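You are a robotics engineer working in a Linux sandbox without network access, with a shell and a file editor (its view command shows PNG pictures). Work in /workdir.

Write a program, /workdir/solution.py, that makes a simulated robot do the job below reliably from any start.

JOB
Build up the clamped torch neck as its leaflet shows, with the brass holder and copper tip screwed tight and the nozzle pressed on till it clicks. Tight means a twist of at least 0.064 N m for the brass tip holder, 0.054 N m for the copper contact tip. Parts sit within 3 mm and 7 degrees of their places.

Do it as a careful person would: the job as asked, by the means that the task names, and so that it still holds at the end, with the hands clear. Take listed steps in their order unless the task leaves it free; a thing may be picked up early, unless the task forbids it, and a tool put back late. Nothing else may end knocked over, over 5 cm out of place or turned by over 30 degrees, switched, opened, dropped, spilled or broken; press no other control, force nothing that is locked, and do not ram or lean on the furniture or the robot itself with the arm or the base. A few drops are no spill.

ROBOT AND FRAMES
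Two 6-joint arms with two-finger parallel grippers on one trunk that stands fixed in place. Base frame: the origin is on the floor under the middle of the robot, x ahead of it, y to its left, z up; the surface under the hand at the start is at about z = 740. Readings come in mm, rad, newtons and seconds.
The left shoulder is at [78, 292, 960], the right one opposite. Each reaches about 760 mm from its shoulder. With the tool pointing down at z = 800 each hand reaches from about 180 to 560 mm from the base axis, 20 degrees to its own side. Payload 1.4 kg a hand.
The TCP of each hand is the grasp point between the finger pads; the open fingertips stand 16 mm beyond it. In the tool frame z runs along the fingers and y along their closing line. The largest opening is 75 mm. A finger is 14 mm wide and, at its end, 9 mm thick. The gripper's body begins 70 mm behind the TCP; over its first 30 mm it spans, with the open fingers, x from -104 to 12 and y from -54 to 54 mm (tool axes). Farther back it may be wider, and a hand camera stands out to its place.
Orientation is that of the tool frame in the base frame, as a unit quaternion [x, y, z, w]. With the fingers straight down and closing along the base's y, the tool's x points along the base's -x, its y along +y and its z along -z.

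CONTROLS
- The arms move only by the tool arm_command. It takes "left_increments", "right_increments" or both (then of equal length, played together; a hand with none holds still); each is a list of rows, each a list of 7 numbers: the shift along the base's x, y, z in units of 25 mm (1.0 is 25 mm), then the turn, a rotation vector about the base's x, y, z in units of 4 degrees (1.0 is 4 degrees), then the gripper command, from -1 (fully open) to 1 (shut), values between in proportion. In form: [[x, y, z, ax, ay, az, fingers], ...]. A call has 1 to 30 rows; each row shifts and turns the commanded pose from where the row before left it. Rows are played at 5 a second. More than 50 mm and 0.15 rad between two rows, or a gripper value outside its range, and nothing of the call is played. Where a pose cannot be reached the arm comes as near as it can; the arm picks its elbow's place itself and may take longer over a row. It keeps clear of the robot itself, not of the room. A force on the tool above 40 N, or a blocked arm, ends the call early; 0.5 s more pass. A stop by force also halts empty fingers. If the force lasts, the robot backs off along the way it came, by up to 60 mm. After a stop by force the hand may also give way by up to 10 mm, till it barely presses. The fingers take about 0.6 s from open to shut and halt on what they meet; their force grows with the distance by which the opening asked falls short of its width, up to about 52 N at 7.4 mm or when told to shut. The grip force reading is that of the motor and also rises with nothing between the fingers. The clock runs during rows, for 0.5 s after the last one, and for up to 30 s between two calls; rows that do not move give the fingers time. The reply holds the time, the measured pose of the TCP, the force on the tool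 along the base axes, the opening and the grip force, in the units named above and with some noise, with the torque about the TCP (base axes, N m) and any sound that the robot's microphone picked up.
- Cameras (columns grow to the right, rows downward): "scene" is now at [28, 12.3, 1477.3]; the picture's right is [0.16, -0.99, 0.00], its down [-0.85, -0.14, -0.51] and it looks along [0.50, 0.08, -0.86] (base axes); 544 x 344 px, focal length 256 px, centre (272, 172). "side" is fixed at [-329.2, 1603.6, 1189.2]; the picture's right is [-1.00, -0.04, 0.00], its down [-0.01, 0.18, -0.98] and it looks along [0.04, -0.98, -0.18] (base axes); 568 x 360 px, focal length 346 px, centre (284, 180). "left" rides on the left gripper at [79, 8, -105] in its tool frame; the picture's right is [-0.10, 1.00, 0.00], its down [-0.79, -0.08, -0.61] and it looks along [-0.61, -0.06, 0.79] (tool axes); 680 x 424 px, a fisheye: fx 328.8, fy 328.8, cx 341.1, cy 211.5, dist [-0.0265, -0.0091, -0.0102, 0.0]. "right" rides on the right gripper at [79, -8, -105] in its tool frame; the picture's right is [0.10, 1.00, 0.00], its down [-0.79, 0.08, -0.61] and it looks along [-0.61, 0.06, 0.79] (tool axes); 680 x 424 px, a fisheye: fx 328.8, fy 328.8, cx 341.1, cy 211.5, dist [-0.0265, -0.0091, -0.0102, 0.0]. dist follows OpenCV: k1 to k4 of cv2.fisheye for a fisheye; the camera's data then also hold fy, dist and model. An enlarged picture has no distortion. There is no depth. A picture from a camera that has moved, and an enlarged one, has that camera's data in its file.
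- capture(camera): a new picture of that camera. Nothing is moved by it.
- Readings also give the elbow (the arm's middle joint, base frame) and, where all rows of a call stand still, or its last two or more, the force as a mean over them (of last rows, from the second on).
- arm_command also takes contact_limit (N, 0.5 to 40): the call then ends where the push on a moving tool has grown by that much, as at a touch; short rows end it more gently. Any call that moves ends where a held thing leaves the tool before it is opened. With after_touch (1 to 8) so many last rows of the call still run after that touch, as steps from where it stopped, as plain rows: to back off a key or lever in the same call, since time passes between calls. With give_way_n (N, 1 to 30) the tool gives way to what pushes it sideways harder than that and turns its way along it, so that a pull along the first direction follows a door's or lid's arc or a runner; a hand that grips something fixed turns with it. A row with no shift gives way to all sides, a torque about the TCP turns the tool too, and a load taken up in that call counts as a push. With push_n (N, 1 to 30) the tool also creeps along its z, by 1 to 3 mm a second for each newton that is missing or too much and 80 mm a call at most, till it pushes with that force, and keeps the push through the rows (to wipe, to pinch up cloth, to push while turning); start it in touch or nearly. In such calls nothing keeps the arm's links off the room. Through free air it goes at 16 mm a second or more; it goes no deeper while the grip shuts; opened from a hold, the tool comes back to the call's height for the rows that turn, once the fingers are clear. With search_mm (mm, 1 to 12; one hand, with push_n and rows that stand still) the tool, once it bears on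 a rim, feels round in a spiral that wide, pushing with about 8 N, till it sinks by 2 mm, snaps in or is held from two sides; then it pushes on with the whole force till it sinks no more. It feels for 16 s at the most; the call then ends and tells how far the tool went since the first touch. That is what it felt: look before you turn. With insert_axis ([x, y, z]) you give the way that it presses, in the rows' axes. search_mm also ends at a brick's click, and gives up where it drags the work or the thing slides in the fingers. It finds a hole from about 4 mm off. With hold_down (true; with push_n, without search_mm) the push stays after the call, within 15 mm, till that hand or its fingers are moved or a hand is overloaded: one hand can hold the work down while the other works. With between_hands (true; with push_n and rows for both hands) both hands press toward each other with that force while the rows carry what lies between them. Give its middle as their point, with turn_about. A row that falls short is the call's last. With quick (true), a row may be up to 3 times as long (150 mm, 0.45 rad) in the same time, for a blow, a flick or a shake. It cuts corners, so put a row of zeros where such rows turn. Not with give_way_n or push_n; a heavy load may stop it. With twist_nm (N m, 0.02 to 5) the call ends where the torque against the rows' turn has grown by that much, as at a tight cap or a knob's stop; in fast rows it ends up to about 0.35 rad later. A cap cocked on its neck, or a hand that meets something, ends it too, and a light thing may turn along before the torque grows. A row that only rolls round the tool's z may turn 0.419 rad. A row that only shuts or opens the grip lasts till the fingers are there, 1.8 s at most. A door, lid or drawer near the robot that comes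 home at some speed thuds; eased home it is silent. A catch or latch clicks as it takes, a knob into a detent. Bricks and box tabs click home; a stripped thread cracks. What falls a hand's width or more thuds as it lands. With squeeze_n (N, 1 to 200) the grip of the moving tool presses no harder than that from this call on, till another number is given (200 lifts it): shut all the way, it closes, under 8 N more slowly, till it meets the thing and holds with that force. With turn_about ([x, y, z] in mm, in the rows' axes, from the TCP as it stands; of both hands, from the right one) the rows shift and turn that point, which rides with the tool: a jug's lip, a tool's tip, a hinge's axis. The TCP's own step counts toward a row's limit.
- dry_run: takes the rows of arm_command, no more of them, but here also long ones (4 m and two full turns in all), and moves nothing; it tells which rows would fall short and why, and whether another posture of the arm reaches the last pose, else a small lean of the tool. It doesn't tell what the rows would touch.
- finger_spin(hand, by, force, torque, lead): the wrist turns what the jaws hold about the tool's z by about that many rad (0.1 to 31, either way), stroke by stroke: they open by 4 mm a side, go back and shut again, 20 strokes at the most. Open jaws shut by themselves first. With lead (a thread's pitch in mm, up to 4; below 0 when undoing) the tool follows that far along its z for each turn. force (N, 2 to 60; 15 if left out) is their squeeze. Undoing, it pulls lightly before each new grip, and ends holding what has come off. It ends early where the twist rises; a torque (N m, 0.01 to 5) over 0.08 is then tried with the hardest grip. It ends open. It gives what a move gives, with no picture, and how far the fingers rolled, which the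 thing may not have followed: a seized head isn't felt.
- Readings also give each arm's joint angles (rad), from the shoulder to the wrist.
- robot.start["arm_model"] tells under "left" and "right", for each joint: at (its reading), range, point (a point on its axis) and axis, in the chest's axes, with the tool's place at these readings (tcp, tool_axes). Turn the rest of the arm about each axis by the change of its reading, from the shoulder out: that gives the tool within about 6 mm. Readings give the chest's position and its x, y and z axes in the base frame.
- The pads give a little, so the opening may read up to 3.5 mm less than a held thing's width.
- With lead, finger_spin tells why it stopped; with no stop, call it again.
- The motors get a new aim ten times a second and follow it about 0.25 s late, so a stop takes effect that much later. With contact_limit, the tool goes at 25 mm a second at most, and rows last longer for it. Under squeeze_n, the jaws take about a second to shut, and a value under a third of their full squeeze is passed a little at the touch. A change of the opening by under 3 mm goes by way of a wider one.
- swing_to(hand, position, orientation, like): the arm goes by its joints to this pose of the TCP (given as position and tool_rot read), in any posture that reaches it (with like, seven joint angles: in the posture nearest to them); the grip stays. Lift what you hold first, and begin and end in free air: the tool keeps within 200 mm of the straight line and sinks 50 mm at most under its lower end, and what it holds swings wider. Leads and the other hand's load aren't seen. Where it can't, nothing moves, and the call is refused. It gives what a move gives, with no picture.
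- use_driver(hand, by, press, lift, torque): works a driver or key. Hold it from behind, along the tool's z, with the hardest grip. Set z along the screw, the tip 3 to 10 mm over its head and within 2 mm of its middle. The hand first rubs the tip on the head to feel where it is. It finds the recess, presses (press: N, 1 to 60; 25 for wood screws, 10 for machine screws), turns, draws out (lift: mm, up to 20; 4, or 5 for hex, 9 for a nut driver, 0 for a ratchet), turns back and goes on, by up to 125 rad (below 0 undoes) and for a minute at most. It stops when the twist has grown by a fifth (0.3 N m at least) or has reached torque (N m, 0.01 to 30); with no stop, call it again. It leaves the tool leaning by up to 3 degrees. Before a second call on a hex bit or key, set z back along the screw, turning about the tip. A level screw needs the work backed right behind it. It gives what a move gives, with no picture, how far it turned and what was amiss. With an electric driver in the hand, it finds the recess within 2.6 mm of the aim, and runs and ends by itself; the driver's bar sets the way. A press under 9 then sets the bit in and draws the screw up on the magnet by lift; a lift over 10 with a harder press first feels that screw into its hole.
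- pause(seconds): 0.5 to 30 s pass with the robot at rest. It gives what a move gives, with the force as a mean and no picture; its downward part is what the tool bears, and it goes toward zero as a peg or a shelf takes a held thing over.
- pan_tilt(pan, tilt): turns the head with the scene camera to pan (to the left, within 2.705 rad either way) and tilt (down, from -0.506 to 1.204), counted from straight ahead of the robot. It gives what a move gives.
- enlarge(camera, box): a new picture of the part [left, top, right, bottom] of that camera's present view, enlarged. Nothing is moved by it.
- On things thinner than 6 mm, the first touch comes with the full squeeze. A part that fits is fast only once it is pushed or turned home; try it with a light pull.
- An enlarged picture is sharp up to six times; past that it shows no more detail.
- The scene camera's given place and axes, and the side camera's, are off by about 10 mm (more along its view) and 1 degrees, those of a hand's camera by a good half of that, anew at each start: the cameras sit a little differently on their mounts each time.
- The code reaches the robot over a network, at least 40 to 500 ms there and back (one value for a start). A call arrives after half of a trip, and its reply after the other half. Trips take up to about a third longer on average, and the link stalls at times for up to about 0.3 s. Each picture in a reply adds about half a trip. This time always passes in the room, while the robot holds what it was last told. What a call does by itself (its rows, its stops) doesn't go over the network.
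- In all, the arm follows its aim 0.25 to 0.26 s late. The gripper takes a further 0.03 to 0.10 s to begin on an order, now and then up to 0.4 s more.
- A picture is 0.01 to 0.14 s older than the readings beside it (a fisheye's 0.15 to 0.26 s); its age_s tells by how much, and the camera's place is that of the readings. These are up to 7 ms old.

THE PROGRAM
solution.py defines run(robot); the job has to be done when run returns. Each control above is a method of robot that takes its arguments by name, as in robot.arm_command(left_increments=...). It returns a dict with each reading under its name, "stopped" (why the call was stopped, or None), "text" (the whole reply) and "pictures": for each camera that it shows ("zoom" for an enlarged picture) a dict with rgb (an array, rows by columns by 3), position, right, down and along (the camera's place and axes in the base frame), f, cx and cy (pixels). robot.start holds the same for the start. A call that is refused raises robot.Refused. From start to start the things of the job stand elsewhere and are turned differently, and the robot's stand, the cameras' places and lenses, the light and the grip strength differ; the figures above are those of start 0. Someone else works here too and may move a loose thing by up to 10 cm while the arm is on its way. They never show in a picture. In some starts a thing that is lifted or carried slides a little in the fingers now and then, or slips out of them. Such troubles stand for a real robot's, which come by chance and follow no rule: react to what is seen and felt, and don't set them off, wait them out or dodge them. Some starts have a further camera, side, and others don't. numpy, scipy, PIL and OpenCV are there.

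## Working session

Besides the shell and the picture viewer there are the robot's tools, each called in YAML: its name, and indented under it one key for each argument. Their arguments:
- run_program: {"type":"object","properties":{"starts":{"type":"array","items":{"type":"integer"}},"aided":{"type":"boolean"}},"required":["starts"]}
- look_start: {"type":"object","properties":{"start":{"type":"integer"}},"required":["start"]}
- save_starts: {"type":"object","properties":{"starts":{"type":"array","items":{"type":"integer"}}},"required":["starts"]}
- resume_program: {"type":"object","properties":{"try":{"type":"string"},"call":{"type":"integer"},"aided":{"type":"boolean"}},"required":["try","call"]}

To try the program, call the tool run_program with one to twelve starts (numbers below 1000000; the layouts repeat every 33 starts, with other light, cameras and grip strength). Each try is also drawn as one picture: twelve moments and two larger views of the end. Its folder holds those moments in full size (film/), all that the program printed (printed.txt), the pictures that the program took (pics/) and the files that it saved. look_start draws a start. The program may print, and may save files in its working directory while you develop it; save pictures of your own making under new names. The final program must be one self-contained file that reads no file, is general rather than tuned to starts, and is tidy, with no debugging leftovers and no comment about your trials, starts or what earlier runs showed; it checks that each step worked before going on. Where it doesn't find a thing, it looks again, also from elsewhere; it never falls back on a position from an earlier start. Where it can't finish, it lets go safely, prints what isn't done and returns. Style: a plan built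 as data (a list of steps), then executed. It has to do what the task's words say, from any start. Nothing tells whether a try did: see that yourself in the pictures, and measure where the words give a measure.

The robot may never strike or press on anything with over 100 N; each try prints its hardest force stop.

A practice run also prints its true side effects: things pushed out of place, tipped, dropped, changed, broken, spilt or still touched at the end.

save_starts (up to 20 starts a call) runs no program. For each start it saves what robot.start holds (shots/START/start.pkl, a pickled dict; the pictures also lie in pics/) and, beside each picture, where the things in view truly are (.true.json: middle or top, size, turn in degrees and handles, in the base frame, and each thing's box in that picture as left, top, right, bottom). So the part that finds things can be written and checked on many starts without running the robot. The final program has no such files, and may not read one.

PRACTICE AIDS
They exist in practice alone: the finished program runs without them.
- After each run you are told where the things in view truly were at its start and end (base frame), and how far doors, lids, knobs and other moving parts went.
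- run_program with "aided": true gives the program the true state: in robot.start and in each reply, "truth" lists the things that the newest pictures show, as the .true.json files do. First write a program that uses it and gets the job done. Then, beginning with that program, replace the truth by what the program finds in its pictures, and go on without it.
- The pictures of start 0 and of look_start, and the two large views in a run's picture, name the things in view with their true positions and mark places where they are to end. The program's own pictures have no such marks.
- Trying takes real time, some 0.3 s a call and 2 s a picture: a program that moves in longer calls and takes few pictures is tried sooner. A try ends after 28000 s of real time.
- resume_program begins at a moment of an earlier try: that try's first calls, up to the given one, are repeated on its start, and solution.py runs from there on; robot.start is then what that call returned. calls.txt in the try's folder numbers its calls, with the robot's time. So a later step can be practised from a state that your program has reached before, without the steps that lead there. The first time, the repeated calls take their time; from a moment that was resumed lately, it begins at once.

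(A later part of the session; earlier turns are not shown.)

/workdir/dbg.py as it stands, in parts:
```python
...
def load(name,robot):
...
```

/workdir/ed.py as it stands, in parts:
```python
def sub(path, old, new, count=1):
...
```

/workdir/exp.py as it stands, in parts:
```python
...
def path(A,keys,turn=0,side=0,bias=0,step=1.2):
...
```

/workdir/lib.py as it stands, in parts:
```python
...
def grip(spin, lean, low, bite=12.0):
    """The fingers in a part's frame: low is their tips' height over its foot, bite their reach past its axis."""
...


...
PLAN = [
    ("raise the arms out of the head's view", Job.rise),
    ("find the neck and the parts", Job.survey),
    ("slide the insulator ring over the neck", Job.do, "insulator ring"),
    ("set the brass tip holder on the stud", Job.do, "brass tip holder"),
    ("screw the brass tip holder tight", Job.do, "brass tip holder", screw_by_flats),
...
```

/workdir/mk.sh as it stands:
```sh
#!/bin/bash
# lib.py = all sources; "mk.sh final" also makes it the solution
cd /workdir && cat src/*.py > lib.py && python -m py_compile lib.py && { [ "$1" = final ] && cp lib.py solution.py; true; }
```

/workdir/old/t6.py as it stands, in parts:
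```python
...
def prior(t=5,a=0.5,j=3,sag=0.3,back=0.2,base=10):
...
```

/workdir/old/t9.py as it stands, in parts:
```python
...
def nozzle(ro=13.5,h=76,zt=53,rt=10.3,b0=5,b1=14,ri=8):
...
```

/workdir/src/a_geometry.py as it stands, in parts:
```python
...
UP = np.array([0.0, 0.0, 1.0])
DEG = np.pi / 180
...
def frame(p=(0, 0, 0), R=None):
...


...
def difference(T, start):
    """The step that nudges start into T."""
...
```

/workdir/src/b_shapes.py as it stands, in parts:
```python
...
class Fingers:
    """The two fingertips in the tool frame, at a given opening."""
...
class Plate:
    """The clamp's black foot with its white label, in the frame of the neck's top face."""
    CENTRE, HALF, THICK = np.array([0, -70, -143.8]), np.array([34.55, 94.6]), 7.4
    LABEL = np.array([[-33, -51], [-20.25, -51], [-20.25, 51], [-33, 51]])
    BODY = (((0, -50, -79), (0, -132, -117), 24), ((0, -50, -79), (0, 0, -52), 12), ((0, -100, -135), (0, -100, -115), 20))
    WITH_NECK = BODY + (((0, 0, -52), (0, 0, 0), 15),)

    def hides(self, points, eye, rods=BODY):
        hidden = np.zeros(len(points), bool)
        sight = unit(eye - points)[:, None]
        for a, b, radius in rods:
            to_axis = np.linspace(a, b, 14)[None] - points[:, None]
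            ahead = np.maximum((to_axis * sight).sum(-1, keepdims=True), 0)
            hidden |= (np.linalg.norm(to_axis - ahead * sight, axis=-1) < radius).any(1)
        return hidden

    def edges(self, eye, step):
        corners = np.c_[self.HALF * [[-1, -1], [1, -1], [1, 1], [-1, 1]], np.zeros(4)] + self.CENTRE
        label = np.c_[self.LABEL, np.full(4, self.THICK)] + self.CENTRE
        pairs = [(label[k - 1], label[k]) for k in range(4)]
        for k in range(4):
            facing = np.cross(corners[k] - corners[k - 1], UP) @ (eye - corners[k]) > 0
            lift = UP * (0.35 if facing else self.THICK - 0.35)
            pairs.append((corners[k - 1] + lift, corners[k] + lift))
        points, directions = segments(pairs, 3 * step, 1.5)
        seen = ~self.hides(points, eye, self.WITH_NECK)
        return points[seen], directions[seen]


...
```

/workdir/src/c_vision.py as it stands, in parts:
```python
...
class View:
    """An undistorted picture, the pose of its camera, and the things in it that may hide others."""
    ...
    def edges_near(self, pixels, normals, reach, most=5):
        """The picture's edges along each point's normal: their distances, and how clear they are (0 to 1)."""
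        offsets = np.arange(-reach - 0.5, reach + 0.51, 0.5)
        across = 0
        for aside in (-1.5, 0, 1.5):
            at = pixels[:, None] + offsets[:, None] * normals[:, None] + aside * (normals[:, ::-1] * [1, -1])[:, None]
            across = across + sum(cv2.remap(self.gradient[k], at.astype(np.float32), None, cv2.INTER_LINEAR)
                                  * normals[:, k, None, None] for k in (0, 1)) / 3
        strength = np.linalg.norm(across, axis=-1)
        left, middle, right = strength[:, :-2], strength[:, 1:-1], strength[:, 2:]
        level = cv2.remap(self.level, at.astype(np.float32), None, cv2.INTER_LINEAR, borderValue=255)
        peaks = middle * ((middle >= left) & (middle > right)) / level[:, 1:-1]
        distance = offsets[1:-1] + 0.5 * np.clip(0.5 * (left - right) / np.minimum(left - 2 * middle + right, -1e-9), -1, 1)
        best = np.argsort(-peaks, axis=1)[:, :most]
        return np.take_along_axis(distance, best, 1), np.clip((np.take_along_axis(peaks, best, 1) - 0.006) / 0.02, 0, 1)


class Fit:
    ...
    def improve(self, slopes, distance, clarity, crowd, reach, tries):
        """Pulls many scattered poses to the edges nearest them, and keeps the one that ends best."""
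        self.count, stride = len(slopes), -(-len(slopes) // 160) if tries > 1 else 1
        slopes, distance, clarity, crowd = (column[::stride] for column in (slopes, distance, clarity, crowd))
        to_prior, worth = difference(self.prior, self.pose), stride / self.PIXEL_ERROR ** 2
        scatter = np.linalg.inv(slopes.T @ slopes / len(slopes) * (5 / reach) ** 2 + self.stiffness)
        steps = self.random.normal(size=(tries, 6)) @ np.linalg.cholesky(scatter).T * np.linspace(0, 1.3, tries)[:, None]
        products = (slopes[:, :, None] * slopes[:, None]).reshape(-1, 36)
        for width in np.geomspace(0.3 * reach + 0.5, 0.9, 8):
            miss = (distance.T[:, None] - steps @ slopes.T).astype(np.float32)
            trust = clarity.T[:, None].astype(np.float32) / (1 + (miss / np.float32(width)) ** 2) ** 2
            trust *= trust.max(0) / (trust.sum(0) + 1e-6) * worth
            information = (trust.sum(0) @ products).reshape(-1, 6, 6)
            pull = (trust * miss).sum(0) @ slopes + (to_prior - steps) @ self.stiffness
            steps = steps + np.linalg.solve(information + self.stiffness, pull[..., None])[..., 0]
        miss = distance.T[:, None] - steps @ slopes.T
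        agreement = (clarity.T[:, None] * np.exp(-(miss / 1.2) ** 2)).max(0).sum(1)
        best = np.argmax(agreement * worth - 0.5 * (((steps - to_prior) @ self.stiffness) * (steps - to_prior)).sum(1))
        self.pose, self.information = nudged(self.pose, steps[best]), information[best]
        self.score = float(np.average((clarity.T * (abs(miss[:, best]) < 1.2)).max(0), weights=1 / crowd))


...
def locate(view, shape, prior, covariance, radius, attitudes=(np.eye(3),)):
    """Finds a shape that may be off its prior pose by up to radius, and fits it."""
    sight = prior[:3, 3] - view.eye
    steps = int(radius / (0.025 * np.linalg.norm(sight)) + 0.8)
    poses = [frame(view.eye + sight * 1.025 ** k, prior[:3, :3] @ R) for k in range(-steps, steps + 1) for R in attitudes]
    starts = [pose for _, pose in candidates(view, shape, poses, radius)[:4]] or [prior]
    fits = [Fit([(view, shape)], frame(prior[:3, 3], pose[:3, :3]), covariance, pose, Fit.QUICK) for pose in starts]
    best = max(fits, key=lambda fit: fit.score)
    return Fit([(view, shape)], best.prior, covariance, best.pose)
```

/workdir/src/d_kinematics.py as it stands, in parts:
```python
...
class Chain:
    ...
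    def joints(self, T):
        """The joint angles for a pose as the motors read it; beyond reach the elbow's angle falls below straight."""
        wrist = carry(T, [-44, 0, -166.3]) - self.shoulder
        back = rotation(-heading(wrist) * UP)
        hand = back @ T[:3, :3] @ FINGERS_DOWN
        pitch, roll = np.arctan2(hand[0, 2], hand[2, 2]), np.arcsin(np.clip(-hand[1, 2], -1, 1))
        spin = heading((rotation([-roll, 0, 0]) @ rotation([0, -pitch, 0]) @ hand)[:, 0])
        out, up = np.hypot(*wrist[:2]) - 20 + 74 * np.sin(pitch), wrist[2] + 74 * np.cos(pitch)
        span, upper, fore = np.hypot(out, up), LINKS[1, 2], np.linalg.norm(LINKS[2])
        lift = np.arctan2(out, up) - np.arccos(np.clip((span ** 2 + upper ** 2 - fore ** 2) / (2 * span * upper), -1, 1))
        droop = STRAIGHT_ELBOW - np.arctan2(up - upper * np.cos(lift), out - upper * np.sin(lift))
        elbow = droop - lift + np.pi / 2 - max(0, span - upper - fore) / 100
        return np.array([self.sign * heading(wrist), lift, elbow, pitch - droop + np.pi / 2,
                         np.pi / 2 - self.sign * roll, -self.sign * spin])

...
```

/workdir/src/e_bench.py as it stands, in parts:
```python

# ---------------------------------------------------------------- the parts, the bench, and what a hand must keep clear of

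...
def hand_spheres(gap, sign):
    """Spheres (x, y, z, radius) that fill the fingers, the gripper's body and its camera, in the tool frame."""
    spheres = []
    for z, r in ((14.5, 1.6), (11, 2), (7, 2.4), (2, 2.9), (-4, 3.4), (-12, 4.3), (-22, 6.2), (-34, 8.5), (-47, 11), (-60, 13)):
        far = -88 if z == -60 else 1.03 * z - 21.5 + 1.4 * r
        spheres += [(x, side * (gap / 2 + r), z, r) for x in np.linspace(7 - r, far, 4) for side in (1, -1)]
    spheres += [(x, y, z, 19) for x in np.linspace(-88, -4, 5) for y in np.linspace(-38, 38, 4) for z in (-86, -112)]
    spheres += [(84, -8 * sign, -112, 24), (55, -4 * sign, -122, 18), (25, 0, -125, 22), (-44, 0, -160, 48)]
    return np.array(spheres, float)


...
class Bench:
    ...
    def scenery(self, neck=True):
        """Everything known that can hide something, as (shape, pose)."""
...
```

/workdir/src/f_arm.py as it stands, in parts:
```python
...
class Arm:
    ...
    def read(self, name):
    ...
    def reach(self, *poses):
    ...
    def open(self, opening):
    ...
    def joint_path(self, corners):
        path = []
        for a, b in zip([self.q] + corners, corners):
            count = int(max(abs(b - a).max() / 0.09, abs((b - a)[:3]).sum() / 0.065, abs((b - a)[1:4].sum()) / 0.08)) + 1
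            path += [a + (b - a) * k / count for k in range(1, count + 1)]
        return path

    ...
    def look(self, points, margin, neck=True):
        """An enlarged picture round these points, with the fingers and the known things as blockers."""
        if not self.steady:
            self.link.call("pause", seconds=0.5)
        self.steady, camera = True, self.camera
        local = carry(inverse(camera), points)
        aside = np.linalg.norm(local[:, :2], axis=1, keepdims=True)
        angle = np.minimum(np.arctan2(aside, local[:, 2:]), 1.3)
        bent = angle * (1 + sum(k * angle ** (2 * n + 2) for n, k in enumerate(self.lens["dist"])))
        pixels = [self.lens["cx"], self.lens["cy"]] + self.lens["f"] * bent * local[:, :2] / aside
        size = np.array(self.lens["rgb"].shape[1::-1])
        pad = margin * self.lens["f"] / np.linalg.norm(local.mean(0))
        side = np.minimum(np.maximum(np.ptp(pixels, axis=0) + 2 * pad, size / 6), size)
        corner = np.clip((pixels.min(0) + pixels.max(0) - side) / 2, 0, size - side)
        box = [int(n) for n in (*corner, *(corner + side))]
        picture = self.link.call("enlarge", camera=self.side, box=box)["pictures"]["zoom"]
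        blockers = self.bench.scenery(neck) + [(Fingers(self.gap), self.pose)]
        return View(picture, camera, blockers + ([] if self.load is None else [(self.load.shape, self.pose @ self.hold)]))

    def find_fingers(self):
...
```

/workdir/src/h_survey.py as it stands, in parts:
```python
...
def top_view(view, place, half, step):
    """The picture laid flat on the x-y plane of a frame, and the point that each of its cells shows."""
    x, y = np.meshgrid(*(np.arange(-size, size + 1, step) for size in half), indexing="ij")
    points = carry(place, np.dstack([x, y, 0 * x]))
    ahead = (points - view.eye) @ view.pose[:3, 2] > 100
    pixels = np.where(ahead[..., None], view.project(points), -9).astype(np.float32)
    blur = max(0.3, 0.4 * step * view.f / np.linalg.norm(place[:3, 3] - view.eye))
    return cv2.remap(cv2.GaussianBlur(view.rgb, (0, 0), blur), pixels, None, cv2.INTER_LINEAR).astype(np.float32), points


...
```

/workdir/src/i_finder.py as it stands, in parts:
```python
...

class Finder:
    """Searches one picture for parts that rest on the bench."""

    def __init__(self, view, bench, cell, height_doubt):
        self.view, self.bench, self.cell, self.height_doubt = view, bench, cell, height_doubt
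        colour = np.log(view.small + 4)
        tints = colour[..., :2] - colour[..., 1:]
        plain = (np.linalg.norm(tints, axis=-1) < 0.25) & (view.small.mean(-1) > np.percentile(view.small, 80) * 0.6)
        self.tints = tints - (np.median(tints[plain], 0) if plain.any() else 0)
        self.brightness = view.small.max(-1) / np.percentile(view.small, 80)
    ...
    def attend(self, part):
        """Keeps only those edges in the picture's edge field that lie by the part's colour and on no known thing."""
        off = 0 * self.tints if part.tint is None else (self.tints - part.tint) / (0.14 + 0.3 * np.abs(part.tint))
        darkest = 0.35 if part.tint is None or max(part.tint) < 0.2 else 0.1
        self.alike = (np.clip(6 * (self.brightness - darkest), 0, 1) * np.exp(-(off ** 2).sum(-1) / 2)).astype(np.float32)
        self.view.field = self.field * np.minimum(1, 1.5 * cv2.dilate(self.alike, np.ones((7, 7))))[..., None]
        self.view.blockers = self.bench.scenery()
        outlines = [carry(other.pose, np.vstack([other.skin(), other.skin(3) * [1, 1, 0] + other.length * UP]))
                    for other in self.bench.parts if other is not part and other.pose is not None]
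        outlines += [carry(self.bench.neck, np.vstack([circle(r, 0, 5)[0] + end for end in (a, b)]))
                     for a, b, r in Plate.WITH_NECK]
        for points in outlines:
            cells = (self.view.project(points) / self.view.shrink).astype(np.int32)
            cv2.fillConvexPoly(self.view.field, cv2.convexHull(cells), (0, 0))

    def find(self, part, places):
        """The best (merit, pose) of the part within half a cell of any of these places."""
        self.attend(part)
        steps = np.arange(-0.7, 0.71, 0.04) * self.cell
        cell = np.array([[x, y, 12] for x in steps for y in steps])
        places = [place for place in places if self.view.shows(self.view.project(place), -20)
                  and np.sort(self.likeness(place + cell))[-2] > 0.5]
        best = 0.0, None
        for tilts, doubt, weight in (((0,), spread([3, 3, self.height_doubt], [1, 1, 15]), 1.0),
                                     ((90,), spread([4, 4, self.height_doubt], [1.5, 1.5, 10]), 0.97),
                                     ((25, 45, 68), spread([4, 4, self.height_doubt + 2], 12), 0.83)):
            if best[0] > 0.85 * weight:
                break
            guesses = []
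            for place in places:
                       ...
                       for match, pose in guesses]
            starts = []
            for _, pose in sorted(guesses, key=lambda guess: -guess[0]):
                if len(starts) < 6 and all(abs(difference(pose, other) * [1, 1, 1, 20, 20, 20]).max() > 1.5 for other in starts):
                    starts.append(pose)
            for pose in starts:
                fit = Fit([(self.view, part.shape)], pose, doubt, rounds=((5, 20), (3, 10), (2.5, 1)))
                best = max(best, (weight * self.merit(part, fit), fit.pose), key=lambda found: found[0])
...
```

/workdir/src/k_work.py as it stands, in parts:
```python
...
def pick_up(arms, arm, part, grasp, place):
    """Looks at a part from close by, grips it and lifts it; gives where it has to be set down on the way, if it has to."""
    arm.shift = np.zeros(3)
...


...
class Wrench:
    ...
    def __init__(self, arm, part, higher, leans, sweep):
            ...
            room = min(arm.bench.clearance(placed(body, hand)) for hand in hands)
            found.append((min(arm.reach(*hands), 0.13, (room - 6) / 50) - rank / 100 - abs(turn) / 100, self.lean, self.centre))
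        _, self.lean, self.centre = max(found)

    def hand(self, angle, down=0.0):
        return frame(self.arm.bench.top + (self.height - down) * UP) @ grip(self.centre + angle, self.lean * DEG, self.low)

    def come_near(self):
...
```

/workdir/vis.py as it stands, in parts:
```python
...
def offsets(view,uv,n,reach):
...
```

```bash
cd /workdir; python - <<'E'
from ed import sub
sub('src/b_shapes.py','''    BODY = (((0, -50, -79), (0, -132, -117), 24), ((0, -50, -79), (0, 0, -52), 12), ((0, -100, -135), (0, -100, -115), 20))
''','''    BODY = (((0, -50, -79), (0, -132, -117), 24), ((0, -50, -79), (0, 0, -52), 12),
            ((0, -100, -135), (0, -100, -115), 20))     # the torch's handle and its post, as rods
''')
sub('src/c_vision.py','''        distance = offsets[1:-1] + 0.5 * np.clip(0.5 * (left - right) / np.minimum(left - 2 * middle + right, -1e-9), -1, 1)
        best = np.argsort(-peaks, axis=1)[:, :most]
        return np.take_along_axis(distance, best, 1), np.clip((np.take_along_axis(peaks, best, 1) - 0.006) / 0.02, 0, 1)
''','''        between = 0.5 * (left - right) / np.minimum(left - 2 * middle + right, -1e-9)
        distance, clarity = offsets[1:-1] + 0.5 * np.clip(between, -1, 1), np.clip((peaks - 0.006) / 0.02, 0, 1)
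        best = np.argsort(-peaks, axis=1)[:, :most]
        return np.take_along_axis(distance, best, 1), np.take_along_axis(clarity, best, 1)
''')
sub('src/c_vision.py','''        steps = self.random.normal(size=(tries, 6)) @ np.linalg.cholesky(scatter).T * np.linspace(0, 1.3, tries)[:, None]
''','''        steps = self.random.normal(size=(tries, 6)) @ np.linalg.cholesky(scatter).T
        steps *= np.linspace(0, 1.3, tries)[:, None]
''')
sub('src/c_vision.py','''    poses = [frame(view.eye + sight * 1.025 ** k, prior[:3, :3] @ R) for k in range(-steps, steps + 1) for R in attitudes]
''','''    poses = [frame(view.eye + sight * 1.025 ** k, prior[:3, :3] @ R)
             for k in range(-steps, steps + 1) for R in attitudes]
''')
sub('src/d_kinematics.py','''        lift = np.arctan2(out, up) - np.arccos(np.clip((span ** 2 + upper ** 2 - fore ** 2) / (2 * span * upper), -1, 1))
''','''        cosine = (span ** 2 + upper ** 2 - fore ** 2) / (2 * span * upper)
        lift = np.arctan2(out, up) - np.arccos(np.clip(cosine, -1, 1))
''')
sub('src/e_bench.py','the parts, the bench, and what a hand must keep clear of','the parts, the bench, and what to keep clear of')
sub('src/e_bench.py','''    for z, r in ((14.5, 1.6), (11, 2), (7, 2.4), (2, 2.9), (-4, 3.4), (-12, 4.3), (-22, 6.2), (-34, 8.5), (-47, 11), (-60, 13)):
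''','''    for z, r in zip((14.5, 11, 7, 2, -4, -12, -22, -34, -47, -60), (1.6, 2, 2.4, 2.9, 3.4, 4.3, 6.2, 8.5, 11, 13)):
''')
sub('src/f_arm.py','''            count = int(max(abs(b - a).max() / 0.09, abs((b - a)[:3]).sum() / 0.065, abs((b - a)[1:4].sum()) / 0.08)) + 1
            path += [a + (b - a) * k / count for k in range(1, count + 1)]
''','''            way = b - a
            count = int(max(abs(way).max() / 0.09, abs(way[:3]).sum() / 0.065, abs(way[1:4].sum()) / 0.08)) + 1
            path += [a + way * k / count for k in range(1, count + 1)]
''')
sub('src/f_arm.py','''        blockers = self.bench.scenery(neck) + [(Fingers(self.gap), self.pose)]
        return View(picture, camera, blockers + ([] if self.load is None else [(self.load.shape, self.pose @ self.hold)]))
''','''        held = [] if self.load is None else [(self.load.shape, self.pose @ self.hold)]
        return View(picture, camera, self.bench.scenery(neck) + [(Fingers(self.gap), self.pose)] + held)
''')
sub('src/h_survey.py','''    return cv2.remap(cv2.GaussianBlur(view.rgb, (0, 0), blur), pixels, None, cv2.INTER_LINEAR).astype(np.float32), points
''','''    flat = cv2.remap(cv2.GaussianBlur(view.rgb, (0, 0), blur), pixels, None, cv2.INTER_LINEAR)
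    return flat.astype(np.float32), points
''')
sub('src/i_finder.py','''        self.alike = (np.clip(6 * (self.brightness - darkest), 0, 1) * np.exp(-(off ** 2).sum(-1) / 2)).astype(np.float32)
''','''        lit = np.clip(6 * (self.brightness - darkest), 0, 1)
        self.alike = (lit * np.exp(-(off ** 2).sum(-1) / 2)).astype(np.float32)
''')
sub('src/i_finder.py','''            starts = []
            for _, pose in sorted(guesses, key=lambda guess: -guess[0]):
                if len(starts) < 6 and all(abs(difference(pose, other) * [1, 1, 1, 20, 20, 20]).max() > 1.5 for other in starts):
                    starts.append(pose)
            for pose in starts:
''','''            for pose in distinct([pose for _, pose in sorted(guesses, key=lambda guess: -guess[0])], 6):
''')
sub('src/i_finder.py','''class Finder:
''','''def distinct(poses, count):
    """The first few poses that differ from one another."""
    kept = []
    for pose in poses:
        if len(kept) < count and all((abs(difference(pose, other)) > [1.5] * 3 + [4 * DEG] * 3).any() for other in kept):
            kept.append(pose)
    return kept


class Finder:
''')
sub('src/i_finder.py','''        if len(kept) < count and all((abs(difference(pose, other)) > [1.5] * 3 + [4 * DEG] * 3).any() for other in kept):
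''','''        if len(kept) < count and all((abs(difference(pose, other)) > alike).any() for other in kept):
''')
sub('src/i_finder.py','''    kept = []
''','''    kept, alike = [], np.repeat([1.5, 4 * DEG], 3)
''')
sub('src/k_work.py','''"""Looks at a part from close by, grips it and lifts it; gives where it has to be set down on the way, if it has to."""''','''"""Looks at a part from close by, grips it and lifts it; gives where to set it down on the way, if need be."""''')
sub('src/k_work.py','''            found.append((min(arm.reach(*hands), 0.13, (room - 6) / 50) - rank / 100 - abs(turn) / 100, self.lean, self.centre))
''','''            merit = min(arm.reach(*hands), 0.13, (room - 6) / 50) - rank / 100 - abs(turn) / 100
            found.append((merit, self.lean, self.centre))
''')
sub('src/k_work.py','''        return frame(self.arm.bench.top + (self.height - down) * UP) @ grip(self.centre + angle, self.lean * DEG, self.low)
''','''        foot = frame(self.arm.bench.top + (self.height - down) * UP)
        return foot @ grip(self.centre + angle, self.lean * DEG, self.low)
''')
s=open('src/a_geometry.py').read()
open('src/a_geometry.py','w').write('''"""Builds up the clamped torch neck: insulator ring, tip holder, gas diffuser, contact tip and nozzle.

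The head camera finds the neck and the parts by fitting their outlines. Each arm learns its own errors from looks at
the neck, measures how a part lies in its fingers, and feels it into place. The steps are listed in PLAN, at the end.
"""
'''+s)
E
./mk.sh; awk 'length>120{print FILENAME":"FNR": "length": "$0}' src/*.py; timeout 100 python t8.py 0 6 12
cat > solution.py <<'E'
import sys; sys.path.insert(0,'/workdir')
import devrun
def run(robot): devrun.run(robot,resume='/workdir/runs/046_start36/step5.pkl',steps=[5])
E
```

```text
0 | 0.98   1   1  -0 t 0/ 0 | 0.95   0  -1   0 t 0/ 0 | 0.85   1  -1  -0 t 0/ 0 | 0.87   0   1   0 t 1/ 0 | 0.87   1   0   0 t 1/ 0 15.8s
6 | 0.80  -0  -1   0 t44/44 | 0.97   1  -2   0 t 0/ 0 | 0.87   1  -0   0 t 0/ 0 | 0.95  -0   1   0 t 0/ 0 | 0.90   0  -0  -0 t 1/ 0 5.6s
12 | 1.00   1  -1  -0 t 1/ 0 | 0.95  -0  -1   0 t 0/ 0 | 0.91   1  -2  -0 t90/90 | 0.94   1  -2   0 t 0/ 0 | 0.89   1  -2   0 t 0/ 0 12.6s
```

resume_program:
  try: "046_start36"
  call: 258
  aided: true

```text
start 36: the program ran to its end; ended at 567 s after 65 calls; force stops 0; side effects: none; picture: runs/047_start36/film.png
truly, at the start (base frame, mm): insulator ring middle [345.0, -116.0, 746.0], turned 172.0 degrees; gas diffuser middle [326.0, 32.0, 752.0], turned -40.0 degrees; brass tip holder middle [494.0, -77.0, 753.0], turned 115.0 degrees; copper contact tip middle [362.0, -170.0, 757.0], turned 173.0 degrees; conical nozzle middle [486.0, 16.0, 778.0], turned -179.0 degrees; yellow control lead middle [407.0, -370.0, 745.0]; yellow plug middle [523.0, -340.0, 749.0], turned -90.0 degrees; black power lead middle [408.0, -505.0, 746.0]; yellow plug middle [523.0, -400.0, 749.0], turned -90.0 degrees; blue peg board middle [455.0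, -63.0, 753.0], turned -80.0 degrees; black plug middle [523.0, -475.0, 751.0], turned -90.0 degrees; black plug middle [523.0, -535.0, 751.0], turned -90.0 degrees
truly, at the end (base frame, mm): insulator ring middle [557.0, -25.0, 861.0], turned 156.0 degrees; gas diffuser middle [557.0, -25.0, 895.0], turned 20.0 degrees; brass tip holder middle [556.0, -25.0, 896.0], turned 58.0 degrees; copper contact tip middle [362.0, -170.0, 757.0], turned 173.0 degrees; conical nozzle middle [486.0, 16.0, 778.0], turned -179.0 degrees; blue peg board middle [455.0, -63.0, 753.0], turned -80.0 degrees; leaflet middle [796.0, -57.0, 873.0], turned -97.0 degrees; yellow plug middle [523.0, -340.0, 749.0], turned -90.0 degrees; yellow control lead middle [407.0, -370.0, 745.0]; yellow plug middle [523.0, -400.0, 749.0], turned -90.0 degrees
Trouble: the gas diffuser is not where it was.
ALL DONE real 437 s, 323 calls
```

```bash
cd /workdir; ./mk.sh final; cp solution.py old/final_v1.py; grep -n "import\|open(\|truth" solution.py | grep -v "arm.open\|self.open\|def open"
```

```text
6:import math
7:from contextlib import suppress
8:from dataclasses import dataclass, field
9:from itertools import product
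11:import cv2
12:import numpy as np
13:from scipy.spatial import cKDTree
```

run_program:
  starts: [20,21,22,23,24,25,26,27,28,29,30,31]

```text
start 20: the program ran to its end; ended at 889 s after 535 calls; force stops 0; side effects: none; picture: runs/048_start20/film.png
truly, at the start (base frame, mm): insulator ring middle [395.0, 137.0, 746.0], turned 119.0 degrees; gas diffuser middle [281.0, 442.0, 752.0], turned 164.0 degrees; brass tip holder middle [366.0, 199.0, 753.0], turned 180.0 degrees; copper contact tip middle [308.0, 244.0, 757.0], turned 26.0 degrees; conical nozzle middle [367.0, 361.0, 778.0], turned -120.0 degrees; blue peg board middle [354.0, 291.0, 753.0], turned -45.0 degrees; leaflet middle [617.0, 557.0, 873.0], turned -34.0 degrees; black power lead middle [681.0, -33.0, 746.0]; yellow control lead middle [585.0, 62.0, 745.0]
truly, at the end (base frame, mm): insulator ring middle [446.0, 411.0, 861.0], turned 136.0 degrees; gas diffuser middle [446.0, 411.0, 895.0], turned 90.0 degrees; brass tip holder middle [446.0, 411.0, 896.0], turned 167.0 degrees; copper contact tip middle [446.0, 411.0, 918.0], turned -16.0 degrees; conical nozzle middle [445.0, 411.0, 905.0], turned -74.0 degrees
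Done: raise the arms out of the head's view
Done: find the neck and the parts
Done: slide the insulator ring over the neck
Done: set the brass tip holder on the stud
Done: screw the brass tip holder tight
Done: slide the gas diffuser over the holder
Done: set the copper contact tip in the holder
The copper contact tip resists a twist of 0.185 N m.
Done: screw the copper contact tip tight
Done: slide the nozzle over the tip
Done: press the nozzle on till it clicks
Done: take the hands away

start 21: the program ran to its end; ended at 771 s after 524 calls; force stops 0; side effects: none; picture: runs/048_start21/film.png
truly, at the start (base frame, mm): insulator ring middle [447.0, 204.0, 754.0], turned 5.0 degrees; gas diffuser middle [406.0, -48.0, 764.0], turned -67.0 degrees; brass tip holder middle [489.0, 62.0, 753.0], turned 5.0 degrees; copper contact tip middle [379.0, 259.0, 757.0], turned -59.0 degrees; conical nozzle middle [478.0, -79.0, 778.0], turned -75.0 degrees; yellow control lead middle [407.0, -270.0, 745.0]; black power lead middle [408.0, -405.0, 746.0]; yellow plug middle [523.0, -300.0, 749.0], turned -90.0 degrees; yellow plug middle [523.0, -240.0, 749.0], turned -90.0 degrees; black plug middle [523.0, -375.0, 751.0], turned -90.0 degrees; black plug middle [523.0, -435.0, 751.0], turned -90.0 degrees; red plug middle [523.0, -510.0, 748.0], turned -90.0 degrees; blue peg board middle [408.0, 52.0, 753.0], turned -94.0 degrees
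truly, at the end (base frame, mm): insulator ring middle [556.0, 75.0, 861.0], turned -41.0 degrees; gas diffuser middle [556.0, 75.0, 895.0], turned -98.0 degrees; brass tip holder middle [556.0, 75.0, 896.0], turned -56.0 degrees; copper contact tip middle [556.0, 75.0, 918.0], turned -115.0 degrees; conical nozzle middle [556.0, 75.0, 905.0], turned -63.0 degrees
Done: raise the arms out of the head's view
Done: find the neck and the parts
Done: slide the insulator ring over the neck
Done: set the brass tip holder on the stud
Done: screw the brass tip holder tight
Done: slide the gas diffuser over the holder
Done: set the copper contact tip in the holder
The copper contact tip resists a twist of 0.091 N m.
Done: screw the copper contact tip tight
Done: slide the nozzle over the tip
Done: press the nozzle on till it clicks
Done: take the hands away

start 22: the program ran to its end; ended at 789 s after 524 calls; force stops 0; side effects: none; picture: runs/048_start22/film.png
truly, at the start (base frame, mm): insulator ring middle [295.0, 32.0, 746.0], turned -60.0 degrees; gas diffuser middle [432.0, 144.0, 752.0], turned -76.0 degrees; brass tip holder middle [414.0, -85.0, 753.0], turned 50.0 degrees; copper contact tip middle [444.0, -48.0, 757.0], turned 21.0 degrees; conical nozzle middle [478.0, 66.0, 790.0], turned -61.0 degrees; yellow control lead middle [168.0, -196.0, 745.0]; yellow plug middle [271.0, -257.0, 749.0], turned -135.0 degrees; blue peg board middle [417.0, 19.0, 753.0], turned -134.0 degrees; yellow plug middle [229.0, -299.0, 749.0], turned -135.0 degrees; black plug middle [176.0, -352.0, 751.0], turned -135.0 degrees
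truly, at the end (base frame, mm): insulator ring middle [517.0, -58.0, 861.0], turned -92.0 degrees; gas diffuser middle [518.0, -57.0, 895.0], turned -63.0 degrees; brass tip holder middle [517.0, -57.0, 896.0], turned 118.0 degrees; copper contact tip middle [517.0, -57.0, 918.0], turned 49.0 degrees; conical nozzle middle [518.0, -57.0, 905.0], turned -33.0 degrees
Done: raise the arms out of the head's view
Done: find the neck and the parts
Done: slide the insulator ring over the neck
Done: set the brass tip holder on the stud
Done: screw the brass tip holder tight
Done: slide the gas diffuser over the holder
Done: set the copper contact tip in the holder
The copper contact tip resists a twist of 0.121 N m.
Done: screw the copper contact tip tight
Done: slide the nozzle over the tip
Done: press the nozzle on till it clicks
Done: take the hands away

start 23: the program ran to its end; ended at 824 s after 582 calls; force stops 0; side effects: none; picture: runs/048_start23/film.png
truly, at the start (base frame, mm): insulator ring middle [644.0, 81.0, 746.0], turned -5.0 degrees; gas diffuser middle [439.0, 108.0, 752.0], turned -23.0 degrees; brass tip holder middle [516.0, 182.0, 753.0], turned 63.0 degrees; copper contact tip middle [374.0, -130.0, 757.0], turned 6.0 degrees; conical nozzle middle [361.0, 30.0, 778.0], turned -121.0 degrees; yellow control lead middle [238.0, -196.0, 745.0]; yellow plug middle [342.0, -257.0, 749.0], turned -135.0 degrees; yellow plug middle [299.0, -299.0, 749.0], turned -135.0 degrees; blue peg board middle [467.0, 35.0, 753.0], turned -135.0 degrees; black power lead middle [143.0, -292.0, 746.0]; black plug middle [246.0, -352.0, 751.0], turned -135.0 degrees; black plug middle [204.0, -395.0, 751.0], turned -135.0 degrees
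truly, at the end (base frame, mm): insulator ring middle [588.0, -57.0, 861.0], turned 21.0 degrees; gas diffuser middle [587.0, -57.0, 895.0], turned -1.0 degrees; brass tip holder middle [588.0, -57.0, 896.0], turned -4.0 degrees; copper contact tip middle [588.0, -57.0, 918.0], turned 75.0 degrees; conical nozzle middle [587.0, -58.0, 905.0], turned 144.0 degrees
Done: raise the arms out of the head's view
Done: find the neck and the parts
Done: slide the insulator ring over the neck
Done: set the brass tip holder on the stud
Done: screw the brass tip holder tight
Done: slide the gas diffuser over the holder
Done: set the copper contact tip in the holder
The copper contact tip resists a twist of 0.136 N m.
Done: screw the copper contact tip tight
Done: slide the nozzle over the tip
Done: press the nozzle on till it clicks
Done: take the hands away

start 24: the program ran to its end; ended at 837 s after 567 calls; force stops 0; side effects: none; picture: runs/048_start24/film.png
truly, at the start (base frame, mm): insulator ring middle [290.0, 130.0, 753.0], turned -23.0 degrees; gas diffuser middle [455.0, 218.0, 752.0], turned 39.0 degrees; brass tip holder middle [324.0, -108.0, 753.0], turned 101.0 degrees; copper contact tip middle [416.0, 83.0, 757.0], turned 2.0 degrees; conical nozzle middle [350.0, 303.0, 778.0], turned 38.0 degrees; black plug middle [473.0, -325.0, 751.0], turned -90.0 degrees; black power lead middle [358.0, -355.0, 746.0]; yellow plug middle [473.0, -250.0, 749.0], turned -90.0 degrees; yellow control lead middle [357.0, -220.0, 745.0]; black plug middle [473.0, -385.0, 751.0], turned -90.0 degrees; yellow plug middle [473.0, -190.0, 749.0], turned -90.0 degrees; red plug middle [473.0, -460.0, 748.0], turned -90.0 degrees; blue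 peg board middle [321.0, 96.0, 753.0], turned -101.0 degrees
truly, at the end (base frame, mm): insulator ring middle [506.0, 126.0, 861.0], turned -123.0 degrees; gas diffuser middle [506.0, 125.0, 895.0], turned -35.0 degrees; brass tip holder middle [506.0, 125.0, 896.0], turned 129.0 degrees; copper contact tip middle [506.0, 125.0, 918.0], turned -16.0 degrees; conical nozzle middle [505.0, 126.0, 905.0], turned -31.0 degrees
Done: raise the arms out of the head's view
Done: find the neck and the parts
Done: slide the insulator ring over the neck
Done: set the brass tip holder on the stud
Done: screw the brass tip holder tight
Done: slide the gas diffuser over the holder
Done: set the copper contact tip in the holder
The copper contact tip resists a twist of 0.173 N m.
Done: screw the copper contact tip tight
Done: slide the nozzle over the tip
Done: press the nozzle on till it clicks
Done: take the hands away

start 25: the program ran to its end; ended at 946 s after 652 calls; force stops 0; side effects: none; picture: runs/048_start25/film.png
truly, at the start (base frame, mm): insulator ring middle [336.0, -94.0, 754.0], turned -91.0 degrees; gas diffuser middle [401.0, 70.0, 749.0], turned -28.0 degrees; brass tip holder middle [457.0, -173.0, 753.0], turned 97.0 degrees; copper contact tip middle [493.0, -190.0, 757.0], turned -112.0 degrees; conical nozzle middle [482.0, 14.0, 778.0], turned 48.0 degrees; yellow control lead middle [407.0, -370.0, 745.0]; yellow plug middle [523.0, -340.0, 749.0], turned -90.0 degrees; yellow plug middle [523.0, -400.0, 749.0], turned -90.0 degrees; blue peg board middle [382.0, -114.0, 753.0], turned -83.0 degrees; black power lead middle [408.0, -505.0, 746.0]; black plug middle [523.0, -475.0, 751.0], turned -90.0 degrees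; black plug middle [523.0, -535.0, 751.0], turned -90.0 degrees; red plug middle [523.0, -610.0, 748.0], turned -90.0 degrees; leaflet middle [785.0, -66.0, 873.0], turned -95.0 degrees
truly, at the end (base frame, mm): insulator ring middle [556.0, -25.0, 861.0], turned 87.0 degrees; gas diffuser middle [556.0, -24.0, 895.0], turned -21.0 degrees; brass tip holder middle [556.0, -25.0, 896.0], turned 117.0 degrees; copper contact tip middle [556.0, -25.0, 918.0], turned -84.0 degrees; conical nozzle middle [556.0, -25.0, 905.0], turned 106.0 degrees
Done: raise the arms out of the head's view
Done: find the neck and the parts
Done: slide the insulator ring over the neck
Done: set the brass tip holder on the stud
Done: screw the brass tip holder tight
Trouble: no grip has been found for the gas diffuser.
Trouble: arm_command was refused: row 3 steps farther than a row can; nothing moved.
Done: slide the gas diffuser over the holder
Done: set the copper contact tip in the holder
The copper contact tip resists a twist of 0.184 N m.
Done: screw the copper contact tip tight
Done: slide the nozzle over the tip
Done: press the nozzle on till it clicks
Done: take the hands away

start 26: the program ran to its end; ended at 821 s after 578 calls; force stops 0; side effects: none; picture: runs/048_start26/film.png
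truly, at the start (base frame, mm): insulator ring middle [404.0, -175.0, 752.0], turned 7.0 degrees; gas diffuser middle [450.0, -92.0, 752.0], turned 0.0 degrees; brass tip holder middle [333.0, -211.0, 753.0], turned 165.0 degrees; copper contact tip middle [430.0, 228.0, 757.0], turned 147.0 degrees; conical nozzle middle [290.0, 156.0, 778.0], turned 111.0 degrees; black power lead middle [358.0, -455.0, 746.0]; yellow control lead middle [357.0, -320.0, 745.0]; black plug middle [473.0, -485.0, 751.0], turned -90.0 degrees; black plug middle [473.0, -425.0, 751.0], turned -90.0 degrees; red plug middle [473.0, -560.0, 748.0], turned -90.0 degrees; yellow plug middle [473.0, -350.0, 749.0], turned -90.0 degrees; yellow plug middle [473.0, -290.0, 749.0], turned -90.0 degrees
truly, at the end (base frame, mm): insulator ring middle [506.0, 25.0, 861.0], turned 36.0 degrees; gas diffuser middle [507.0, 25.0, 895.0], turned -33.0 degrees; brass tip holder middle [506.0, 25.0, 896.0], turned -114.0 degrees; copper contact tip middle [506.0, 25.0, 918.0], turned 116.0 degrees; conical nozzle middle [507.0, 24.0, 905.0], turned 173.0 degrees
Done: raise the arms out of the head's view
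Done: find the neck and the parts
Done: slide the insulator ring over the neck
Done: set the brass tip holder on the stud
Done: screw the brass tip holder tight
Done: slide the gas diffuser over the holder
Done: set the copper contact tip in the holder
The copper contact tip resists a twist of 0.128 N m.
Done: screw the copper contact tip tight
Done: slide the nozzle over the tip
Done: press the nozzle on till it clicks
Done: take the hands away

start 27: the program ran to its end; ended at 762 s after 539 calls; force stops 0; side effects: none; picture: runs/048_start27/film.png
truly, at the start (base frame, mm): insulator ring middle [431.0, 106.0, 746.0], turned 102.0 degrees; gas diffuser middle [605.0, 96.0, 752.0], turned 159.0 degrees; brass tip holder middle [431.0, -128.0, 753.0], turned 20.0 degrees; copper contact tip middle [479.0, -55.0, 757.0], turned -1.0 degrees; conical nozzle middle [496.0, 139.0, 778.0], turned 105.0 degrees; yellow control lead middle [238.0, -196.0, 745.0]; yellow plug middle [342.0, -257.0, 749.0], turned -135.0 degrees; yellow plug middle [299.0, -299.0, 749.0], turned -135.0 degrees; black plug middle [246.0, -352.0, 751.0], turned -135.0 degrees; black power lead middle [143.0, -292.0, 746.0]; blue peg board middle [467.0, 35.0, 753.0], turned -135.0 degrees; black plug middle [204.0, -395.0, 751.0], turned -135.0 degrees; red plug middle [151.0, -448.0, 748.0], turned -135.0 degrees; leaflet middle [703.0, -219.0, 873.0], turned -127.0 degrees
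truly, at the end (base frame, mm): insulator ring middle [588.0, -57.0, 861.0], turned 129.0 degrees; brass tip holder middle [588.0, -57.0, 896.0], turned 54.0 degrees; copper contact tip middle [588.0, -57.0, 918.0], turned 21.0 degrees; conical nozzle middle [588.0, -57.0, 905.0], turned 112.0 degrees
Done: raise the arms out of the head's view
Done: find the neck and the parts
Done: slide the insulator ring over the neck
Done: set the brass tip holder on the stud
Done: screw the brass tip holder tight
Done: slide the gas diffuser over the holder
Done: set the copper contact tip in the holder
The copper contact tip resists a twist of 0.179 N m.
Done: screw the copper contact tip tight
Done: slide the nozzle over the tip
Done: press the nozzle on till it clicks
Done: take the hands away

start 28: the program ran to its end; ended at 884 s after 581 calls; force stops 0; side effects: none; picture: runs/048_start28/film.png
truly, at the start (base frame, mm): insulator ring middle [355.0, -8.0, 746.0], turned 160.0 degrees; gas diffuser middle [362.0, -172.0, 764.0], turned -135.0 degrees; brass tip holder middle [535.0, 216.0, 753.0], turned 50.0 degrees; copper contact tip middle [543.0, 89.0, 757.0], turned -22.0 degrees; conical nozzle middle [470.0, -83.0, 790.0], turned 50.0 degrees; yellow control lead middle [238.0, -196.0, 745.0]; yellow plug middle [342.0, -257.0, 749.0], turned -135.0 degrees; yellow plug middle [299.0, -299.0, 749.0], turned -135.0 degrees; blue peg board middle [442.0, -76.0, 753.0], turned -124.0 degrees; black plug middle [246.0, -352.0, 751.0], turned -135.0 degrees; black power lead middle [143.0, -292.0, 746.0]; black plug middle [204.0, -395.0, 751.0], turned -135.0 degrees; red plug middle [151.0, -448.0, 748.0], turned -135.0 degrees
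truly, at the end (base frame, mm): insulator ring middle [588.0, -57.0, 861.0], turned 126.0 degrees; gas diffuser middle [587.0, -57.0, 895.0], turned -64.0 degrees; brass tip holder middle [588.0, -57.0, 896.0], turned -5.0 degrees; copper contact tip middle [588.0, -57.0, 918.0], turned -16.0 degrees; conical nozzle middle [587.0, -58.0, 905.0], turned 59.0 degrees
Done: raise the arms out of the head's view
Done: find the neck and the parts
Done: slide the insulator ring over the neck
Done: set the brass tip holder on the stud
Done: screw the brass tip holder tight
Done: slide the gas diffuser over the holder
Done: set the copper contact tip in the holder
The copper contact tip resists a twist of 0.180 N m.
Done: screw the copper contact tip tight
Done: slide the nozzle over the tip
Done: press the nozzle on till it clicks
Done: take the hands away

start 29: the program ran to its end; ended at 828 s after 551 calls; force stops 0; side effects: none; picture: runs/048_start29/film.png
truly, at the start (base frame, mm): insulator ring middle [291.0, 27.0, 746.0], turned -61.0 degrees; gas diffuser middle [426.0, 90.0, 752.0], turned -70.0 degrees; brass tip holder middle [406.0, -150.0, 753.0], turned -45.0 degrees; copper contact tip middle [416.0, 23.0, 757.0], turned 164.0 degrees; conical nozzle middle [314.0, 127.0, 778.0], turned 90.0 degrees; blue peg board middle [361.0, 45.0, 753.0], turned -88.0 degrees; yellow control lead middle [357.0, -270.0, 745.0]; yellow plug middle [473.0, -240.0, 749.0], turned -90.0 degrees; yellow plug middle [473.0, -300.0, 749.0], turned -90.0 degrees; black power lead middle [358.0, -405.0, 746.0]
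truly, at the end (base frame, mm): insulator ring middle [506.0, 75.0, 861.0], turned 1.0 degrees; gas diffuser middle [506.0, 74.0, 895.0], turned -100.0 degrees; brass tip holder middle [506.0, 75.0, 896.0], turned -57.0 degrees; copper contact tip middle [506.0, 75.0, 918.0], turned 136.0 degrees; conical nozzle middle [507.0, 74.0, 905.0], turned 136.0 degrees
Done: raise the arms out of the head's view
Done: find the neck and the parts
Done: slide the insulator ring over the neck
Done: set the brass tip holder on the stud
Done: screw the brass tip holder tight
Done: slide the gas diffuser over the holder
Done: set the copper contact tip in the holder
The copper contact tip resists a twist of 0.141 N m.
Done: screw the copper contact tip tight
Done: slide the nozzle over the tip
Done: press the nozzle on till it clicks
Done: take the hands away

start 30: the program ran to its end; ended at 856 s after 523 calls; force stops 0; side effects: none; picture: runs/048_start30/film.png
truly, at the start (base frame, mm): insulator ring middle [436.0, -122.0, 746.0], turned -16.0 degrees; gas diffuser middle [518.0, -71.0, 752.0], turned 82.0 degrees; brass tip holder middle [375.0, 5.0, 753.0], turned -29.0 degrees; copper contact tip middle [521.0, 85.0, 757.0], turned 75.0 degrees; conical nozzle middle [401.0, 165.0, 778.0], turned 69.0 degrees; blue peg board middle [456.0, 105.0, 753.0], turned -90.0 degrees; black power lead middle [458.0, -355.0, 746.0]; yellow control lead middle [457.0, -220.0, 745.0]; red plug middle [573.0, -460.0, 748.0], turned -90.0 degrees; black plug middle [573.0, -385.0, 751.0], turned -90.0 degrees; black plug middle [573.0, -325.0, 751.0], turned -90.0 degrees
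truly, at the end (base frame, mm): insulator ring middle [607.0, 125.0, 861.0], turned -34.0 degrees; gas diffuser middle [606.0, 124.0, 895.0], turned 65.0 degrees; brass tip holder middle [606.0, 125.0, 896.0], turned 12.0 degrees; copper contact tip middle [606.0, 125.0, 918.0], turned 57.0 degrees; conical nozzle middle [607.0, 124.0, 905.0], turned 51.0 degrees
Done: raise the arms out of the head's view
Done: find the neck and the parts
Done: slide the insulator ring over the neck
Done: set the brass tip holder on the stud
Done: screw the brass tip holder tight
Done: slide the gas diffuser over the holder
Done: set the copper contact tip in the holder
The copper contact tip resists a twist of 0.183 N m.
Done: screw the copper contact tip tight
Done: slide the nozzle over the tip
Done: press the nozzle on till it clicks
Done: take the hands away

start 31: the program ran to its end; ended at 2736 s after 980 calls; force stops 0; side effects: none; picture: runs/048_start31/film.png
truly, at the start (base frame, mm): insulator ring middle [459.0, 54.0, 746.0], turned -14.0 degrees; gas diffuser middle [347.0, 173.0, 749.0], turned -45.0 degrees; brass tip holder middle [256.0, 178.0, 753.0], turned -7.0 degrees; copper contact tip middle [306.0, 183.0, 757.0], turned 64.0 degrees; conical nozzle middle [474.0, 240.0, 778.0], turned -1.0 degrees; blue peg board middle [355.0, 252.0, 753.0], turned -44.0 degrees; black power lead middle [681.0, -104.0, 746.0]; yellow control lead middle [585.0, -9.0, 745.0]; leaflet middle [605.0, 452.0, 873.0], turned -29.0 degrees
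truly, at the end (base frame, mm): insulator ring middle [447.0, 340.0, 861.0], turned -10.0 degrees; gas diffuser middle [447.0, 340.0, 895.0], turned 156.0 degrees; brass tip holder middle [446.0, 340.0, 896.0], turned 95.0 degrees; copper contact tip middle [446.0, 340.0, 918.0], turned 158.0 degrees; conical nozzle middle [406.0, 258.0, 753.0], turned -134.0 degrees
Done: raise the arms out of the head's view
Done: find the neck and the parts
Done: slide the insulator ring over the neck
Done: set the brass tip holder on the stud
Done: screw the brass tip holder tight
Trouble: the gas diffuser lies badly in the fingers.
Trouble: the gas diffuser lies badly in the fingers.
Done: slide the gas diffuser over the holder
Done: set the copper contact tip in the holder
The copper contact tip resists a twist of 0.137 N m.
Done: screw the copper contact tip tight
Trouble: the left arm stopped short: stopped in row 8 (left hand): the held thing left the tool; the commanded pose is now the measured one.
Trouble: no grip has been found for the nozzle.
Trouble: no grip has been found for the nozzle.
Trouble: the nozzle is not where it was.
Trouble: the nozzle is nowhere to be seen.
Trouble: the nozzle is nowhere to be seen.
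Trouble: the nozzle is nowhere to be seen.
Trouble: the nozzle is nowhere to be seen.
Not done: slide the nozzle over the tip; press the nozzle on till it clicks; take the hands away
```

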